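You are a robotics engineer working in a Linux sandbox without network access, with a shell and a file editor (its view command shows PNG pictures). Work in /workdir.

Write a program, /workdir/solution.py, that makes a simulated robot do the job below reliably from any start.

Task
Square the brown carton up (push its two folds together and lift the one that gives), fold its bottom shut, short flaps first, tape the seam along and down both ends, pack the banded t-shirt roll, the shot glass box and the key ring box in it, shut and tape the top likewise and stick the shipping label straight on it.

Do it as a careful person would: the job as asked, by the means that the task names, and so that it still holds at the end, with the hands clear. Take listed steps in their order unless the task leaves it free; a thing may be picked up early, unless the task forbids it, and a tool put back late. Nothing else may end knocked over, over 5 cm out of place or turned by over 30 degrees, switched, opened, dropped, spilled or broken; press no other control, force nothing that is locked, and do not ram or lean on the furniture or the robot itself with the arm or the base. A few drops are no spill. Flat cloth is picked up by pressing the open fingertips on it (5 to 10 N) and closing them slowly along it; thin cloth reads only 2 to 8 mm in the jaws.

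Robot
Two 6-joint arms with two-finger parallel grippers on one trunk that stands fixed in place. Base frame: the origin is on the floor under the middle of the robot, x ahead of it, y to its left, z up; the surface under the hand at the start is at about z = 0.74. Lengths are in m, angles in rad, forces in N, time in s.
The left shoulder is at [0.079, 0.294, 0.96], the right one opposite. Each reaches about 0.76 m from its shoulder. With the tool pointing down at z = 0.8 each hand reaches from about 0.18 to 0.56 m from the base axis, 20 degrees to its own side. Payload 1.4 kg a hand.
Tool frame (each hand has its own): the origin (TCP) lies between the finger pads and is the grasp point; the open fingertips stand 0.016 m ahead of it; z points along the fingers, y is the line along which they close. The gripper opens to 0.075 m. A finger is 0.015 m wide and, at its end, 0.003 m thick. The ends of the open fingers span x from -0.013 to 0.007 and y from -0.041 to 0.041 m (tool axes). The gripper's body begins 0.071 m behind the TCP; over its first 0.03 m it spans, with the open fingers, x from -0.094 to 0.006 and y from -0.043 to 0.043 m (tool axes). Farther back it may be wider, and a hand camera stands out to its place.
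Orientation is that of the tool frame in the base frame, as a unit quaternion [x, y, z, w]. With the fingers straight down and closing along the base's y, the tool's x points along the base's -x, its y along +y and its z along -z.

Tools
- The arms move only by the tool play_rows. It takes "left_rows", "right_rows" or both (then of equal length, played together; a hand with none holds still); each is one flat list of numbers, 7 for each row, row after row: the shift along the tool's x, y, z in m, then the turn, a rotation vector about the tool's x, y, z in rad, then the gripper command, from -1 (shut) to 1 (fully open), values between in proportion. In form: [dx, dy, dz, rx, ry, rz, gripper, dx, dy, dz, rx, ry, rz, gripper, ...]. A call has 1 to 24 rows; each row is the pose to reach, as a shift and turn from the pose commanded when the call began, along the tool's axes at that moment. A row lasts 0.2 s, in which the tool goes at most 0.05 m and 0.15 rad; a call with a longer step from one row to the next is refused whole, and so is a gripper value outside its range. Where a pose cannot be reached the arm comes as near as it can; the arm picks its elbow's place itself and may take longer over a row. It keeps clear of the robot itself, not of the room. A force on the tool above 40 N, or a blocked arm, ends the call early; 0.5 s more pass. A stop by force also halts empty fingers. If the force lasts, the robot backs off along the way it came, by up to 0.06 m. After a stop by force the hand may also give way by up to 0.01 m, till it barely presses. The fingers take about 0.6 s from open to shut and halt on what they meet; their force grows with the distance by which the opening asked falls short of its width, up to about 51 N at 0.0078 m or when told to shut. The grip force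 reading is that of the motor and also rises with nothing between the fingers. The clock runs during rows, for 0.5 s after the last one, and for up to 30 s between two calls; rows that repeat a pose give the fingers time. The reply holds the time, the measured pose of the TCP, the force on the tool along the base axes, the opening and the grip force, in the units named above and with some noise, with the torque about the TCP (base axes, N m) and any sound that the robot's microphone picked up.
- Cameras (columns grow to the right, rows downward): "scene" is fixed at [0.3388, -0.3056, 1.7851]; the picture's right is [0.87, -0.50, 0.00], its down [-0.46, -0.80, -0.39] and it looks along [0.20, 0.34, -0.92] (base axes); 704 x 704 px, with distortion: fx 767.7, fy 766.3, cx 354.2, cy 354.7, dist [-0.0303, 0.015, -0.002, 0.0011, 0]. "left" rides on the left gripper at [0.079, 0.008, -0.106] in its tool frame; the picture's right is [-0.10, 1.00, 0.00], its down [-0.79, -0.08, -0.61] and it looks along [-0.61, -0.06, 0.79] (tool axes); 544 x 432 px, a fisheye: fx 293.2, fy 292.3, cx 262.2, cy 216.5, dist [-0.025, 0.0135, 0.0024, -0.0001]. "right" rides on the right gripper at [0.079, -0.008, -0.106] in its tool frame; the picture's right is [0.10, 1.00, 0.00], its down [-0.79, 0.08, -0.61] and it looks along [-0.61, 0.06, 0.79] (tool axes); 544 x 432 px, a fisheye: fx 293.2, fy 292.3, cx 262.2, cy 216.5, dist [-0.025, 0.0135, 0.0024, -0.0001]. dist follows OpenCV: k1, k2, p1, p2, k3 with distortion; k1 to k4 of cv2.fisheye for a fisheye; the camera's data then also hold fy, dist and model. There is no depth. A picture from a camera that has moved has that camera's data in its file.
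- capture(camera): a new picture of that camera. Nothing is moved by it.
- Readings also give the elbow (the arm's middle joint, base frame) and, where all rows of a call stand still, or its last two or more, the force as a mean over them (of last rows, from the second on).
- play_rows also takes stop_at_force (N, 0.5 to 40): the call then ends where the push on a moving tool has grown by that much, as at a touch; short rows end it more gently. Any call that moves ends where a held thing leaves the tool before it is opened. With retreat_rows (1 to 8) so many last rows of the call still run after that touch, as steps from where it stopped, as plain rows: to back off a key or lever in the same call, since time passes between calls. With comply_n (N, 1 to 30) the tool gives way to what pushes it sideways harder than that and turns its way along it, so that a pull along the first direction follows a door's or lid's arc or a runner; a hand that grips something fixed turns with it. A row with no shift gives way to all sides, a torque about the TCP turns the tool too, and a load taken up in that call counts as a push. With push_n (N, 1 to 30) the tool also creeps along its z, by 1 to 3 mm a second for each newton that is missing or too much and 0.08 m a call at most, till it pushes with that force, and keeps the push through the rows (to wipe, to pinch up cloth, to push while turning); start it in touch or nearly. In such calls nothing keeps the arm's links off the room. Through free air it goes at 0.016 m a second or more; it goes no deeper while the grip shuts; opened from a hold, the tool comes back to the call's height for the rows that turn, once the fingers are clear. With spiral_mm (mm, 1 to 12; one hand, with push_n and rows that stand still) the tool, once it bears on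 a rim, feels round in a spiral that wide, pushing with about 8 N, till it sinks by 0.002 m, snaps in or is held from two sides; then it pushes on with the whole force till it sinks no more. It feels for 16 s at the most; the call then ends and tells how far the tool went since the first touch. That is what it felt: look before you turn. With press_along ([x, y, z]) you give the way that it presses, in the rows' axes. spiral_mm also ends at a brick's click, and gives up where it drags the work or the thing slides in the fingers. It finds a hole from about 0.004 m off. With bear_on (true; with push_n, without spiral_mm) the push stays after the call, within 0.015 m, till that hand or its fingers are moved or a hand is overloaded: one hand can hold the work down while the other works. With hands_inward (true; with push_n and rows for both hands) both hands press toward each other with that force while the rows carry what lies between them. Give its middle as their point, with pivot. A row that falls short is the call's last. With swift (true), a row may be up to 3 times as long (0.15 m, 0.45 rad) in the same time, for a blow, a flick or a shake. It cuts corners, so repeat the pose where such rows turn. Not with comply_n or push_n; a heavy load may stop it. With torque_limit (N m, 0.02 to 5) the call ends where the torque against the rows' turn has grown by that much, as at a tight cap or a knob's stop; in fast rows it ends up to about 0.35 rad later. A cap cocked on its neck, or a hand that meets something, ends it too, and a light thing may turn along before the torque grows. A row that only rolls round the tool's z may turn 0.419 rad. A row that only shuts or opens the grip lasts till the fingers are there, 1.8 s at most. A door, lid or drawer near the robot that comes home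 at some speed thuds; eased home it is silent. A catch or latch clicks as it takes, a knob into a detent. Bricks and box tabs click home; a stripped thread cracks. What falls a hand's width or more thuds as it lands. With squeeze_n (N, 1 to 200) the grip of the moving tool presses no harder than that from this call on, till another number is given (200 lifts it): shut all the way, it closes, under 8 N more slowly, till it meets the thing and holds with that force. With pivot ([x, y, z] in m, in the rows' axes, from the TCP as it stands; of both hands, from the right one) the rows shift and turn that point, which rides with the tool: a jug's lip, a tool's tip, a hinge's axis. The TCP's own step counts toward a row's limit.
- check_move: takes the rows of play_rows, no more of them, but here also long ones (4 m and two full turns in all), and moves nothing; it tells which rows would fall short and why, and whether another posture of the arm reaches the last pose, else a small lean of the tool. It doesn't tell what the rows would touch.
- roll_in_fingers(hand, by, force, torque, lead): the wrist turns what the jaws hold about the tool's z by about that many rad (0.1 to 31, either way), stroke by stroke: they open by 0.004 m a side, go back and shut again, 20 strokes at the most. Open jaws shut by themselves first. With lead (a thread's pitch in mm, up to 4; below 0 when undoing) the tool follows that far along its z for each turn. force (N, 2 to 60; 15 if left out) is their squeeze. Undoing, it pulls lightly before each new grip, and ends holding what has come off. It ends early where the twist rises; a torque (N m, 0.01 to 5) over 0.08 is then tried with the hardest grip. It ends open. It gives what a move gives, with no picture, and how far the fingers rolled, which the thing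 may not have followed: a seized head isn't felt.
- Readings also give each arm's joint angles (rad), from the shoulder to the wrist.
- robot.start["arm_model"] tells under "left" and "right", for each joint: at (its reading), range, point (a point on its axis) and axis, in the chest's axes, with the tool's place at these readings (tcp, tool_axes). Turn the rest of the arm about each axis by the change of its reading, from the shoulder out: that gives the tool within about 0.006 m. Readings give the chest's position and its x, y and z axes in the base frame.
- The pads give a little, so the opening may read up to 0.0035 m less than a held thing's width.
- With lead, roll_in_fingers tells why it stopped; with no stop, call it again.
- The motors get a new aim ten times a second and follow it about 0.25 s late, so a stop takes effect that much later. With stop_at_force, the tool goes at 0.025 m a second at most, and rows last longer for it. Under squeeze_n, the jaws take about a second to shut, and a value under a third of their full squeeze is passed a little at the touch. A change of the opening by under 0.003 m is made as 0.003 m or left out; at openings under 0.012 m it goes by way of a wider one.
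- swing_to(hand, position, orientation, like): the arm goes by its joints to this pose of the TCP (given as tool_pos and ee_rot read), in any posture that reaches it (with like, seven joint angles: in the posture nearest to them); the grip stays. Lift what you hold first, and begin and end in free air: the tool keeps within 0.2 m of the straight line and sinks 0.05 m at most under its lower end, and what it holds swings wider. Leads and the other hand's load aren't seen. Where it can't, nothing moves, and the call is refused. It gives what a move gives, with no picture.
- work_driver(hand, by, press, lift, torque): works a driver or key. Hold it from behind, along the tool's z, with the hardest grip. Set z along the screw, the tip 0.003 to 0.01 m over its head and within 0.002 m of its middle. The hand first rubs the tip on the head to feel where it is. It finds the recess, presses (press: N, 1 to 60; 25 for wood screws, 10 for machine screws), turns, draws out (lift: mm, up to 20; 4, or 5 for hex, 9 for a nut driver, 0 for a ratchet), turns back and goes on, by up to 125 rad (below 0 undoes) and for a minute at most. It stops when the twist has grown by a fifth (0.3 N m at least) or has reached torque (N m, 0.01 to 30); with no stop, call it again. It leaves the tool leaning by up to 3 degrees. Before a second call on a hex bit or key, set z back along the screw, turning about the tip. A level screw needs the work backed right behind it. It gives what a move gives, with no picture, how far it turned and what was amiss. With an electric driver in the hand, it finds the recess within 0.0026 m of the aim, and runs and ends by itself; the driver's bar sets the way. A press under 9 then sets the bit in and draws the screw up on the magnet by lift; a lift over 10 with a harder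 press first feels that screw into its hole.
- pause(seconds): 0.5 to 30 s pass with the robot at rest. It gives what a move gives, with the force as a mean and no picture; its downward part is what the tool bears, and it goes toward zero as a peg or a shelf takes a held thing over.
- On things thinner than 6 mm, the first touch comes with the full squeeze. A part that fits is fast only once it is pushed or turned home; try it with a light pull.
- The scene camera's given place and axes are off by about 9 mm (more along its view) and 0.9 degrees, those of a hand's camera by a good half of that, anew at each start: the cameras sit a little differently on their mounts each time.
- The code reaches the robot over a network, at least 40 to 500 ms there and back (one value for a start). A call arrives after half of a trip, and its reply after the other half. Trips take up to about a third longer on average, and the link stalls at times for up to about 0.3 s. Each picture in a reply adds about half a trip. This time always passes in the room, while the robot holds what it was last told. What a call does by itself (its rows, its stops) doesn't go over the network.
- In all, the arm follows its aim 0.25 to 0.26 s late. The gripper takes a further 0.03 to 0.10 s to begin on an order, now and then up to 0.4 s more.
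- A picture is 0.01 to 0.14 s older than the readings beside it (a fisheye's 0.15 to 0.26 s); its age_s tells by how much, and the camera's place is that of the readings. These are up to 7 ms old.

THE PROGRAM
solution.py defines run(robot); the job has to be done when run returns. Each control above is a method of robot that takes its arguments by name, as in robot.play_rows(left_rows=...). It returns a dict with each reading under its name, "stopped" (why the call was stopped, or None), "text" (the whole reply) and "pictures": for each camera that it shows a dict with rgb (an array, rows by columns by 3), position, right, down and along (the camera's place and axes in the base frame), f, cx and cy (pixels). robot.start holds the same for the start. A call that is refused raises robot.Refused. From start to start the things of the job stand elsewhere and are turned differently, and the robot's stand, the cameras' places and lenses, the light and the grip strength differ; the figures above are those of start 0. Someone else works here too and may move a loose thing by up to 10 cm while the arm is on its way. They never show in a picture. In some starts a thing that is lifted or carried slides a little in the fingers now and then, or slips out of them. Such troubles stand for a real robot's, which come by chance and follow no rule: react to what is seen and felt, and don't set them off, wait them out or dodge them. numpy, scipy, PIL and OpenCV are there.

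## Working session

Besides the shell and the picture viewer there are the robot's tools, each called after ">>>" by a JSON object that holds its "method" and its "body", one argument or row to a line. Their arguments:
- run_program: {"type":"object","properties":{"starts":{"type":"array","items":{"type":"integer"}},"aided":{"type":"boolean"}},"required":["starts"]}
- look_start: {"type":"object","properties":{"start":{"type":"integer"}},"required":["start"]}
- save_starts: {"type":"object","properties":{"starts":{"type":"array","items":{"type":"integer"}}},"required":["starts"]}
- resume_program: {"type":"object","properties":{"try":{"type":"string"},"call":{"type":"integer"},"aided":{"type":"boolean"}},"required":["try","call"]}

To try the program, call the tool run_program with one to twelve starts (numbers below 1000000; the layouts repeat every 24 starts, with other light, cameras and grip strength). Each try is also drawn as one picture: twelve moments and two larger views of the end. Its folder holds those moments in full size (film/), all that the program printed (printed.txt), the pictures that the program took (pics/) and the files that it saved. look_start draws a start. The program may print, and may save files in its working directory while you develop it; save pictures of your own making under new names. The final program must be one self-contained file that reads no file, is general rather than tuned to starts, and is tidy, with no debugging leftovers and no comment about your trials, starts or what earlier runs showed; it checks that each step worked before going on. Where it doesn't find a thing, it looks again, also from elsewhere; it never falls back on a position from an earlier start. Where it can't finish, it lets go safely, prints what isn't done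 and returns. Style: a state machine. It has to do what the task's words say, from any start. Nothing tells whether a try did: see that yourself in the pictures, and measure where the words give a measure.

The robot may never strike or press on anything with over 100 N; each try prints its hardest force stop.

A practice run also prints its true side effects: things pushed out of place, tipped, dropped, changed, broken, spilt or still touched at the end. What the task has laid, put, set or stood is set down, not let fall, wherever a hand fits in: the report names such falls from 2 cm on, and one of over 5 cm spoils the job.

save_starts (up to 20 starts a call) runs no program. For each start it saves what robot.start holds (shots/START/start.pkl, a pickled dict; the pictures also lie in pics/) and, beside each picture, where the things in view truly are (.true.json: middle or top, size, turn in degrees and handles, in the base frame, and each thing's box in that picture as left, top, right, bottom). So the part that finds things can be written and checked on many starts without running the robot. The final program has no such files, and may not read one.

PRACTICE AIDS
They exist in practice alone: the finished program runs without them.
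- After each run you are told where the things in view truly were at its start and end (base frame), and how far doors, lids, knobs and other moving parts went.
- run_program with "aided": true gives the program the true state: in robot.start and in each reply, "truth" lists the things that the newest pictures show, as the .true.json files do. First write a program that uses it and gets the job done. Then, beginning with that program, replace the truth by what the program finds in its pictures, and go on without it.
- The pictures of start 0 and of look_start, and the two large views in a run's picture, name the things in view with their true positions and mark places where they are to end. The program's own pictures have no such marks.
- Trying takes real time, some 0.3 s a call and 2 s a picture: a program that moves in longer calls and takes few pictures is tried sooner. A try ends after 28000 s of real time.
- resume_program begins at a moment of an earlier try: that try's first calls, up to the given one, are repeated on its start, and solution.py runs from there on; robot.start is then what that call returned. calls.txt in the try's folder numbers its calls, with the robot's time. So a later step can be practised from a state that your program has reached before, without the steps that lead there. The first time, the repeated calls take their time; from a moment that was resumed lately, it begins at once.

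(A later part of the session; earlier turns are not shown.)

```bash
cd /workdir; ls; ls src dev tmp | head -150; wc -l src/*.py
```

```text
__pycache__
dev
pics
runs
shots
solution.py
src
start0
tmp
dev:
build
cam.py
crop.py
dbg.py
dry
dryrun
e1.py
e10.py
e11.py
e12.py
e13.py
e14.py
e15.py
e16.py
e17.py
e18.py
e19.py
e2.py
e20.py
e21.py
e22.py
e23.py
e24.py
e25.py
e26.py
e27.py
e28.py
e29.py
e3.py
e30.py
e31.py
e32.py
e33.py
e34.py
e35.py
e36.py
e37.py
e38.py
e39.py
e4.py
e40.py
e41.py
e42.py
e43.py
e44.py
e5.py
e6.py
e7.py
e8.py
e9.py
flaps.py
gun.py
harness.py
kin.py
last
lib.py
mk.sh
mont.py
off.py
plan.py
rig.py
show
steps.py
x_arm.py

src:
1_geometry.py
2_arms.py
3_things.py
4_camera.py
5_eyes.py
6_calibration.py

tmp:
6_job_old.py
a.png
arm_10.pkl
arm_2.pkl
arm_6.pkl
b.png
cal_10.pkl
cal_2.pkl
cal_6.pkl
cl.py
cl2.py
cl3.py
cl4.py
cs.py
dbg1.py
dry
dry.py
fitg.py
fitg2.py
fitg3.py
fitk.py
gp.py
gs.py
gs2.py
gs3.py
gv.py
m.png
m.py
m0.png
m1.png
m2.png
m3.png
map.py
mont.py
o0.txt
o1
o1.txt
o2
o2.txt
roll.py
roll2.py
s1.py
sheet.png
sk.py
sk2.py
sk3.py
src_old
su.py
t.py
t1.py
tab.py
tab2.py
tp.py
ts.py
v.py
v1.py
v2.py
v3.py
v4.py
v5.py
v6.py
v7.py
v8.py
  137 src/1_geometry.py
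  345 src/2_arms.py
   90 src/3_things.py
   73 src/4_camera.py
  158 src/5_eyes.py
  104 src/6_calibration.py
  907 total
```

```bash
cd /workdir; cat src/1_geometry.py src/2_arms.py
```

```text
"""Squares up a flat carton, tapes its bottom, packs three goods, tapes its top and sticks the label on.

The file reads from the bottom up: `Job` is the state machine, `Eyes` finds things in pictures, `Rig` moves the
arms, and the rest is geometry. Lengths are in m and forces in N; angles are in degrees except for joints.
"""
import itertools
import re
from collections import Counter, namedtuple
from dataclasses import dataclass, replace

import cv2
import numpy as np
from scipy.optimize import least_squares
from scipy.spatial.transform import Rotation


class Trouble(Exception):
    """A step did not go as it should."""


# ---------------------------------------------------------------------------------------------------------- geometry

TABLE = 0.74
X, Y, UP = np.eye(3)
ORIGIN = np.zeros(3)


def sin(degrees):
    return np.sin(np.radians(degrees))


def cos(degrees):
    return np.cos(np.radians(degrees))


def unit(v):
    v = np.asarray(v, float)
    return v / np.linalg.norm(v, axis=-1, keepdims=True)


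def heading(degrees):
    return np.array([cos(degrees), sin(degrees), 0.0])


def rot(axis, degrees):
    return Rotation.from_rotvec(unit(axis) * np.radians(degrees)).as_matrix()


def axes_zx(z, x):
    """The rotation whose z is the first direction and whose x lies as near as can be to the second."""
    z = unit(z)
    x = unit(x - np.dot(x, z) * z)
    return np.column_stack([x, np.cross(z, x), z])


def axes_zy(z, y):
    z = unit(z)
    y = unit(y - np.dot(y, z) * z)
    return np.column_stack([np.cross(y, z), y, z])


def pose(place=ORIGIN, axes=np.eye(3)):
    T = np.eye(4)
    T[:3, :3], T[:3, 3] = axes, place
    return T


def level(x, y, z, yaw):
    return pose([x, y, z], rot(UP, yaw))


def yaw_of(T):
    return float(np.degrees(np.arctan2(T[1, 0], T[0, 0])))


def wrapped(degrees, period=360):
    return (degrees + period / 2) % period - period / 2


def moved(T, shift):
    return pose(T[:3, 3] + shift, T[:3, :3])


def raised(T, height):
    return moved(T, height * UP)


def backed(T, distance):
    """A tool pose drawn back along its fingers."""
    return moved(T, -distance * T[:3, 2])


def inv(T):
    return pose(-T[:3, :3].T @ T[:3, 3], T[:3, :3].T)


def apply(T, points):
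    return np.asarray(points, float) @ T[:3, :3].T + T[:3, 3]


def apart(A, B):
    """The distance and the angle between two poses."""
    return np.linalg.norm(B[:3, 3] - A[:3, 3]), np.degrees(Rotation.from_matrix(A[:3, :3].T @ B[:3, :3]).magnitude())


def near(A, B, distance, angle):
    d, a = apart(A, B)
    return d <= distance and a <= angle


def blend(A, B, t):
    turn = Rotation.from_matrix(A[:3, :3].T @ B[:3, :3]).as_rotvec()
    return pose(A[:3, 3] + t * (B[:3, 3] - A[:3, 3]), A[:3, :3] @ Rotation.from_rotvec(t * turn).as_matrix())


def grid(*ranges):
    """All combinations of the given values, one to a row."""
    return np.stack(np.meshgrid(*ranges, indexing="ij"), -1).reshape(-1, len(ranges)).astype(float)


def box(T, low, high):
    """A box that spans low to high in the frame T, as its middle's pose and its half sizes."""
    low, high = np.asarray(low, float), np.asarray(high, float)
    return T @ pose((low + high) / 2), np.abs(high - low) / 2


def box_distance(points, shape):
    T, half = shape
    d = np.abs((points - T[:3, 3]) @ T[:3, :3]) - half
    return np.linalg.norm(np.maximum(d, 0), axis=-1) + np.minimum(d.max(-1), 0)


def box_points(shape, count=2):
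    T, half = shape
    return apply(T, half * grid(*[np.linspace(-1, 1, count)] * 3))


# -------------------------------------------------------------------------------------------------------------- arms

UPPER_ARM, FOREARM, FOREARM_BEND, WRIST = 0.264, np.hypot(0.245, 0.06), np.arctan2(0.06, 0.245), 0.074
WRIST_IN_TOOL = np.array([-0.044, 0.0, -0.1663])
FINGERTIP, CAMERA_IN_TOOL = np.array([0.0, 0.0, 0.016]), np.array([0.079, 0.0, -0.106])
DOWN = axes_zx(-UP, -X)
WIDE_OPEN = 0.075
JOINT_LOW = np.array([-2.583, -1.536, 0.035, -1.536, 0.035, -2.059])
JOINT_HIGH = np.array([3.019, 2.059, 3.054, 1.536, 3.107, 2.059])
JOINT_STIFFNESS = np.array([80.0, 80.0, 80.0, 10.0, 10.0, 10.0])
GUARDED_BALLS = np.array([[-0.044, 0, -0.125, 0.071], [-0.044, 0, -0.085, 0.042], [0.085, 0, -0.11, 0.032], [0, 0, 0, 0.035]])
STAND = [box(pose(), [-0.3, -0.8, 0.5], [0.16, 0.8, 0.84]), box(pose(), [-0.3, -0.2, 0.5], [0.06, 0.2, 1.5]),
         box(pose(), [0, 0.24, 0.8], [0.098, 0.36, 1.0]), box(pose(), [0, -0.36, 0.8], [0.098, -0.24, 1.0])]
CLUTTER_TOP = TABLE + 0.085
MAP_CORNER, MAP_CELL, MAP_SHAPE = np.array([0.1, -0.75]), 0.005, (160, 300)
NO_BALLS = np.zeros((0, 4))


def tip(place, axes, point=FINGERTIP):
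    """The tool pose that has the given axes and puts a point of the tool, by default the shut fingertips, at a place."""
    return pose(np.asarray(place, float) - axes @ point, axes)


def hand_balls(opening):
    """The gripper as balls (x, y, z, radius) in the tool's frame."""
    w = opening / 2
    finger = np.array([[-0.003, w + 0.002, 0.006, 0.010], [-0.008, w + 0.004, -0.015, 0.014], [-0.028, w + 0.004, -0.018, 0.012],
                       [-0.012, w + 0.007, -0.045, 0.018], [-0.047, w + 0.007, -0.047, 0.018],
                       [-0.018, w + 0.007, -0.078, 0.024], [-0.070, w + 0.007, -0.078, 0.024]])
    body = [[-0.044, 0, -0.088, 0.042], [-0.044, 0, -0.125, 0.055], [0.035, 0, -0.118, 0.018], [0.085, 0, -0.11, 0.03]]
    return np.vstack([finger, finger * [1, -1, 1, 1], body])


class Links:
    """An arm's geometry. The offsets are what its joints truly stand beyond their readings; the shift moves its base."""

    def __init__(self, side, offsets=np.zeros(6), shift=ORIGIN):
        self.side, self.offsets, self.base = side, offsets, np.array([0.06, 0.3 * side, 0.96]) + shift

    def forward(self, q):
        """The tool's poses and the places of shoulder, elbow, knuckle and wrist, for rows of joint readings."""
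        s, q = self.side, q + self.offsets
        azimuth, pitch = -s * q[..., 0:1], q[..., 1:4].sum(-1, keepdims=True) - np.pi / 2
        yaw, roll = s * (q[..., 4:5] - np.pi / 2), -s * q[..., 5:6]
        out = np.concatenate([np.cos(azimuth), np.sin(azimuth), 0 * azimuth], -1)

        def leaning(angle):
            return np.sin(angle) * out + np.cos(angle) * UP

        shoulder = self.base + 0.02 * out
        elbow = shoulder + UPPER_ARM * leaning(q[..., 1:2])
        knuckle = elbow + FOREARM * leaning(q[..., 1:2] + q[..., 2:3] - FOREARM_BEND)
        wrist = knuckle + WRIST * leaning(pitch + np.pi / 2)
        z = np.cos(yaw) * leaning(pitch + np.pi / 2) + np.sin(yaw) * np.cross(UP, out)
        x = -np.cos(roll) * leaning(pitch) - np.sin(roll) * np.cross(z, leaning(pitch))
        T = np.zeros(q.shape[:-1] + (4, 4))
        T[..., :3, :3] = np.stack([x, np.cross(z, x), z], -1)
        T[..., :3, 3] = wrist - T[..., :3, :3] @ WRIST_IN_TOOL
        T[..., 3, 3] = 1
        return T, (shoulder, elbow, knuckle, wrist)

    def solve(self, T):
        """The joint readings for tool poses, and the room left to the nearest limit (rad; below 0 when out of reach)."""
        s, T = self.side, np.asarray(T)
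        x, z = T[..., :3, 0], T[..., :3, 2]
        wrist = T[..., :3, 3] + T[..., :3, :3] @ WRIST_IN_TOOL - self.base
        azimuth = np.arctan2(wrist[..., 1], wrist[..., 0])
        out = np.stack([np.cos(azimuth), np.sin(azimuth), 0 * azimuth], -1)
        yaw = np.arcsin(np.clip((z * np.cross(UP, out)).sum(-1), -1, 1))
        pitch = (np.arctan2(-z[..., 2], (z * out).sum(-1)) + 1.6) % (2 * np.pi) - 1.6
        under = -np.sin(pitch)[..., None] * out - np.cos(pitch)[..., None] * UP
        r, h = (wrist * out).sum(-1) - 0.02 - WRIST * np.cos(pitch), wrist[..., 2] + WRIST * np.sin(pitch)
        far = np.hypot(r, h)
        bend = np.arccos(np.clip((far ** 2 - UPPER_ARM ** 2 - FOREARM ** 2) / (2 * UPPER_ARM * FOREARM), -1, 1))
        lift = np.arctan2(r, h) - np.arctan2(FOREARM * np.sin(bend), UPPER_ARM + FOREARM * np.cos(bend))
        elbow = bend + FOREARM_BEND
        roll = np.arctan2((np.cross(under, x) * z).sum(-1), (under * x).sum(-1))
        q = np.stack([-s * azimuth, lift, elbow, pitch - lift - elbow + np.pi / 2, np.pi / 2 + s * yaw, -s * roll], -1) - self.offsets
        return q, np.minimum(np.minimum(q - JOINT_LOW, JOINT_HIGH - q).min(-1), 12 * (UPPER_ARM + FOREARM - far))

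    def true_pose(self, read):
        """Where the tool is when the robot reads it at a pose."""
        return self.forward(Links(self.side).solve(read)[0])[0]

    def balls(self, q, tool):
        """The centres and radii of the balls that stand for the arm: six up to the knuckle, knuckle, wrist, then the tool's."""
        T, (shoulder, elbow, knuckle, wrist) = self.forward(q)
        links = [(shoulder + elbow) / 2] + [elbow + t * (knuckle - elbow) for t in (0, 0.2, 0.4, 0.6, 0.8, 1)] + [wrist]
        held = tool[:, :3] @ np.swapaxes(T[..., :3, :3], -1, -2) + T[..., None, :3, 3]
        return np.concatenate([np.stack(links, -2), held], -2), np.array([0.05, 0.05, 0.04, 0.04, 0.04, 0.04, 0.06, 0.06, *tool[:, 3]])

    def reach(self, T):
        """The room to the joints' limits (rad) or to where the robot guards its own stand (0.1 for each cm), whichever is less."""
        q, room = self.solve(T)
        centres = Links(self.side).balls(q, GUARDED_BALLS)[0][..., 6:, :]
        radii = np.array([0.04, 0.04, *GUARDED_BALLS[:, 3]])
        return np.minimum(room, 10 * np.min([(box_distance(centres, b) - radii).min(-1) for b in STAND], axis=0))

    def bearing(self, place):
        return float(np.degrees(np.arctan2(place[1] - self.base[1], place[0] - self.base[0])))


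@dataclass
class Room:
    """What an arm has to keep clear of: boxes, a map of the distances to the clutter on the table, and the other arm."""
    boxes: list
    clutter: np.ndarray
    other_arm: tuple = None

    def distances(self, points):
        """The distances of points from the clutter and from each box."""
        cell = np.clip(np.round((points[..., :2] - MAP_CORNER) / MAP_CELL).astype(int), 0, np.array(MAP_SHAPE) - 1)
        clutter = np.hypot(self.clutter[cell[..., 0], cell[..., 1]], np.maximum(points[..., 2] - CLUTTER_TOP, 0))
        return np.stack([clutter] + [box_distance(points, b) for b in self.boxes], -1)

    def clearances(self, arm, q, tool):
        """The least distances of an arm from the table (first), the stand, the things and the other arm."""
        centres, radii = arm.balls(q, tool)
        lower, sizes = centres[..., 4:, :], radii[4:]
        least = [(lower[..., 2] - sizes).min(-1) - TABLE] + [(box_distance(lower[..., 2:, :], b) - sizes[2:]).min(-1) for b in STAND]
        least += list(np.moveaxis((self.distances(lower) - sizes[:, None]).min(-2), -1, 0))
        if self.other_arm is not None:
            others, other_radii = self.other_arm
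            square = (centres ** 2).sum(-1)[..., None] + (others ** 2).sum(-1) - 2 * centres @ others.T
            least.append((np.sqrt(np.maximum(square, 0)) - radii[:, None] - other_radii).min((-1, -2)))
        return np.stack(least, -1)


def choose(arm, poses_for, options, room, tool, cost=lambda *option: 0.0):
    """The option whose poses are best in reach and clear of the things, less its cost."""
    options = list(options)
    poses = np.array([poses_for(*option) for option in options])
    in_reach = arm.reach(poses).min(-1)
    clear = room.clearances(arm, arm.solve(poses)[0], tool)[..., 1 + len(STAND):].min((-1, -2))
    score = np.minimum(np.minimum(in_reach, 0.1 + 15 * clear), 0.35) + 3 * np.minimum(in_reach - 0.05, 0)
    best = int(np.argmax(score - [cost(*option) for option in options]))
    if in_reach[best] < 0:
        raise Trouble(f"the {arm.name} hand cannot reach")
    return options[best]


def find_way(arm, start, goal, tool, room, margin):
    """Rows of joint angles that lead from start to goal round the obstacles, and how far they cut into the margin."""
    ends = arm.solve([start, goal])[0]
    tight = np.minimum(room.clearances(arm, ends, tool), margin)
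    end_balls = arm.balls(ends, tool)[0]
    t = np.linspace(0, 1, 12, endpoint=False)[:, None]

    def lay(vias):
        knots = [np.broadcast_to(ends[0], vias[:, 0].shape), *np.swapaxes(vias, 0, 1), np.broadcast_to(ends[1], vias[:, 0].shape)]
        return np.concatenate([a[:, None] + t * (b - a)[:, None] for a, b in zip(knots, knots[1:])] + [knots[-1][:, None]], 1)

    def judge(vias):
        q = lay(vias)
        centres = arm.balls(q, tool)[0]
        away = [np.linalg.norm(centres - balls, axis=-1).max(-1)[..., None] for balls in end_balls]
        wanted = np.minimum(margin, np.minimum(*[clear + 0.12 * d for clear, d in zip(tight, away)]))
        cut = np.maximum(wanted - room.clearances(arm, q, tool), 0).max(-1)
        outward = np.stack([np.cos(q[..., 0]), -arm.side * np.sin(q[..., 0])], -1)
        cut = np.maximum(cut, 0.07 - ((centres[..., 7, :2] - arm.base[:2]) * outward).sum(-1))
        steps = np.linalg.norm(np.diff(centres, axis=1), axis=-1).max(-1)
        return steps.sum(1) + 2 * (steps ** 2).sum(1) + 60 * cut.max(1) + 10 * cut.sum(1), cut.max(1)

    def limited(vias):
        return np.clip(vias, np.maximum(JOINT_LOW + 0.06, [-9, -9, 0.55, -9, -9, -9]), JOINT_HIGH - 0.06)

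    seeds = [[ends[0] + k / 4 * (ends[1] - ends[0]) for k in (1, 2, 3)]]
    for back, height in ((0.0, 0.05), (0.0, 0.12), (0.05, 0.03), (0.06, 0.1)):
        first, last = arm.solve([raised(backed(T, back), height) for T in (start, goal)])[0]
        seeds += [limited(np.array([first, (first + last) / 2 - [0, lift, 0, -lift, 0, 0], last])) for lift in (0, 0.3)]
    seeds, dice, found = np.array(seeds), np.random.default_rng(0), []
    costs, cuts = judge(seeds)
    for i in np.argsort(costs)[:3]:
        best, cost, cut = seeds[i], costs[i], cuts[i]
        for _ in range(35):
            if cut < 0.002:
                break
            noise = dice.choice([0.03, 0.08, 0.2, 0.5], (32, 1, 1)) * (dice.normal(size=(32, 1, 6)) + dice.normal(size=(32, 3, 6)))
            tries = limited(best + noise * (dice.random((32, 3, 1)) < 0.6))
            new_costs, new_cuts = judge(tries)
            k = int(np.argmin(new_costs))
            if new_costs[k] < cost:
                best, cost, cut = tries[k], new_costs[k], new_cuts[k]
        found.append((cut, best))
        if cut < 0.3 * margin:
            break
    cut, best = min(found, key=lambda way: way[0])
    return lay(best[None])[0], cut


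def thinned(poses, step=0.04, turn=7.5):
    """The same way in as few rows as the limits of a row allow."""
    fine = [poses[0]]
    for A, B in zip(poses, poses[1:]):
        d, a = apart(A, B)
        n = int(5 * max(d / step, a / turn)) + 1
        fine += [blend(A, B, (i + 1) / n) for i in range(n)]
    rows = [fine[0]]
    for T, following in zip(fine[1:], fine[2:]):
        if not near(rows[-1], following, step, turn):
            rows.append(T)
    return rows[1:] + [fine[-1]]


Load = namedtuple("Load", "balls weight middle point", defaults=(NO_BALLS, 0.0, FINGERTIP, FINGERTIP))
Load.__doc__ = "What a hand holds, in the tool's frame: its shape, weight, centre of mass and the point that does the pushing."


class Arm(Links):
    """An arm that is moved by true tool poses in the base frame, with its give under loads and pushes allowed for."""

    def __init__(self, rig, name, side):
        super().__init__(side)
        self.rig, self.name, self.load, self.other = rig, name, Load(), None
        self.jaws = self.opening
        self.halted()

    def halted(self):
        self.sent, self.goal, self.push = self.read, self.at, ORIGIN

    def adopt(self, links):
        self.offsets, self.base = links.offsets, links.base
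        self.goal = self.true_pose(self.sent)

    @property
    def read(self):
        last = self.rig.last
        return pose(last[self.name + "_tool_pos"], Rotation.from_quat(last[self.name + "_ee_rot"]).as_matrix())

    @property
    def at(self):
        return self.true_pose(self.read)

    @property
    def opening(self):
        return self.rig.last[self.name + "_finger_gap"]

    @property
    def tool(self):
        return np.vstack([hand_balls(max(self.opening, self.jaws)), self.load.balls])

    def shape(self, T=None):
        return self.balls(self.solve(self.at if T is None else T)[0], self.tool)

    def aim(self, T, push):
        """The pose to ask for so that the tool is at T while it bears its load and exerts the push."""
        q, load = self.solve(T)[0], self.load
        nearby = self.forward(q + np.vstack([np.zeros(6), 1e-5 * np.eye(6)]))[0]
        work = (nearby @ [*load.middle, 1])[:, 2] * load.weight + (nearby @ [*load.point, 1])[:, :3] @ push
        return Links(self.side).forward(q + (work[1:] - work[0]) / 1e-5 / JOINT_STIFFNESS)[0]

    def move(self, way, push=None, **options):
        self.rig.go({self: way}, push=None if push is None else {self: push}, **options)

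    def grip(self, width, squeeze=200):
        """Sets the jaws and returns the opening that they come to. A springy thing may halt the call; it is then repeated."""
        goal, self.jaws = self.goal, width
        try:
            self.move(goal, hold=4, squeeze_n=squeeze)
        except Trouble:
            self.move(goal, hold=3, squeeze_n=squeeze)
        return self.opening

    def settle(self, goal, rounds=1):
        """Takes out what friction and load have left between the tool and a place."""
        for _ in range(rounds):
            miss = goal[:3, 3] - self.at[:3, 3]
            if np.linalg.norm(miss) > 0.0015:
                self.move(moved(self.goal, np.clip(miss, -0.015, 0.015)), step=0.006)

    def travel(self, goal, room, width=None, margin=0.02):
        """Goes to a pose through free air and sets the jaws on the way."""
        if self.reach(goal) < -0.02:
            raise Trouble(f"the {self.name} hand cannot reach")
        if width is not None:
            self.jaws = width
        q, cut = find_way(self, self.goal, goal, self.tool, replace(room, other_arm=self.other.shape()), margin)
        if cut > 0.8 * margin:
            raise Trouble(f"the {self.name} arm finds no free way")
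        self.push = ORIGIN
        self.rig.play({self: thinned([self.goal, *self.forward(q[1:-1])[0], goal])})


class Rig:
    """The link to the robot, which plays the moves of one arm or of both."""

    def __init__(self, robot):
        self.robot, self.last, self.sounds = robot, robot.start, []
        self.arms = left, right = Arm(self, "left", 1.0), Arm(self, "right", -1.0)
        left.other, right.other = right, left

    def play(self, paths, pushes=None, **options):
        """Plays equally long lists of poses, one for each arm that moves."""
        count = len(next(iter(paths.values())))
        pushes = pushes or {arm: [arm.push] * count for arm in paths}
        table, before = [], {arm: arm.sent for arm in paths}
        for k in range(count):
            aims = {arm: arm.aim(paths[arm][k], pushes[arm][k]) for arm in paths}
            n = int(max(max(d / 0.049, a / 8.45) for d, a in (apart(before[arm], aims[arm]) for arm in paths))) + 1
            table += [{arm: blend(before[arm], aims[arm], (i + 1) / n) for arm in paths} for i in range(n)]
            before = aims
        for part in np.array_split(np.arange(len(table)), -(-len(table) // 24)):
            rows = {}
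            for arm in paths:
                grip = np.clip(2 * arm.jaws / WIDE_OPEN - 1, -1, 1)
                steps = [inv(arm.sent) @ table[k][arm] for k in part]
                rows[arm.name + "_rows"] = [round(float(v), 6) for D in steps
                                            for v in (*D[:3, 3], *Rotation.from_matrix(D[:3, :3]).as_rotvec(), grip)]
            try:
                self.last = self.robot.play_rows(**rows, **options)
            except self.robot.Refused as refusal:
                raise Trouble(f"a move was refused: {refusal}") from None
            self.sounds += re.findall(r"\w+", " ".join(re.findall(r"heard: (.*)", self.last["text"])))
            why = self.last["stopped"] or ("a pose was out of reach" if "out of reach" in self.last["text"] else None)
            for arm in paths:
                arm.sent, arm.goal, arm.push = table[part[-1]][arm], paths[arm][-1], pushes[arm][-1]
                if why:
                    arm.halted()
            if why:
                raise Trouble(why)

    def go(self, ways, step=0.04, turn=8.0, hold=0, push=None, **options):
        """Moves arms together through their poses, by at most `step` and `turn` a row, and adds `hold` rows at rest.

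        `push` gives for an arm the force to exert at each of its poses, or one force for all; it stays until changed."""
        push = push or {}
        ways = {arm: np.reshape(ways.get(arm, arm.goal), (-1, 4, 4)) for arm in self.arms if arm in ways or arm in push}
        legs = max(len(way) for way in ways.values())
        ways = {arm: [arm.goal, *way, *[way[-1]] * (legs - len(way))] for arm, way in ways.items()}
        forces = {arm: [arm.push, *np.broadcast_to(push.get(arm, arm.push), (legs, 3))] for arm in ways}
        paths, pushes = {arm: [] for arm in ways}, {arm: [] for arm in ways}
        for k in range(legs):
            gaps = [apart(way[k], way[k + 1]) for way in ways.values()]
            change = max(np.linalg.norm(f[k + 1] - f[k]) for f in forces.values())
            n = max(1, int(np.ceil(max(change / 3, *(max(d / step, a / turn) for d, a in gaps)) - 1e-6)))
            shares = [(i + 1) / n for i in range(n)] + [1.0] * (hold if k == legs - 1 else 0)
            for arm, way in ways.items():
                paths[arm] += [blend(way[k], way[k + 1], t) for t in shares]
                pushes[arm] += [forces[arm][k] + t * (forces[arm][k + 1] - forces[arm][k]) for t in shares]
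        self.play(paths, pushes, **options)

    def picture(self, camera):
        return self.robot.capture(camera=camera)["pictures"][camera]
```

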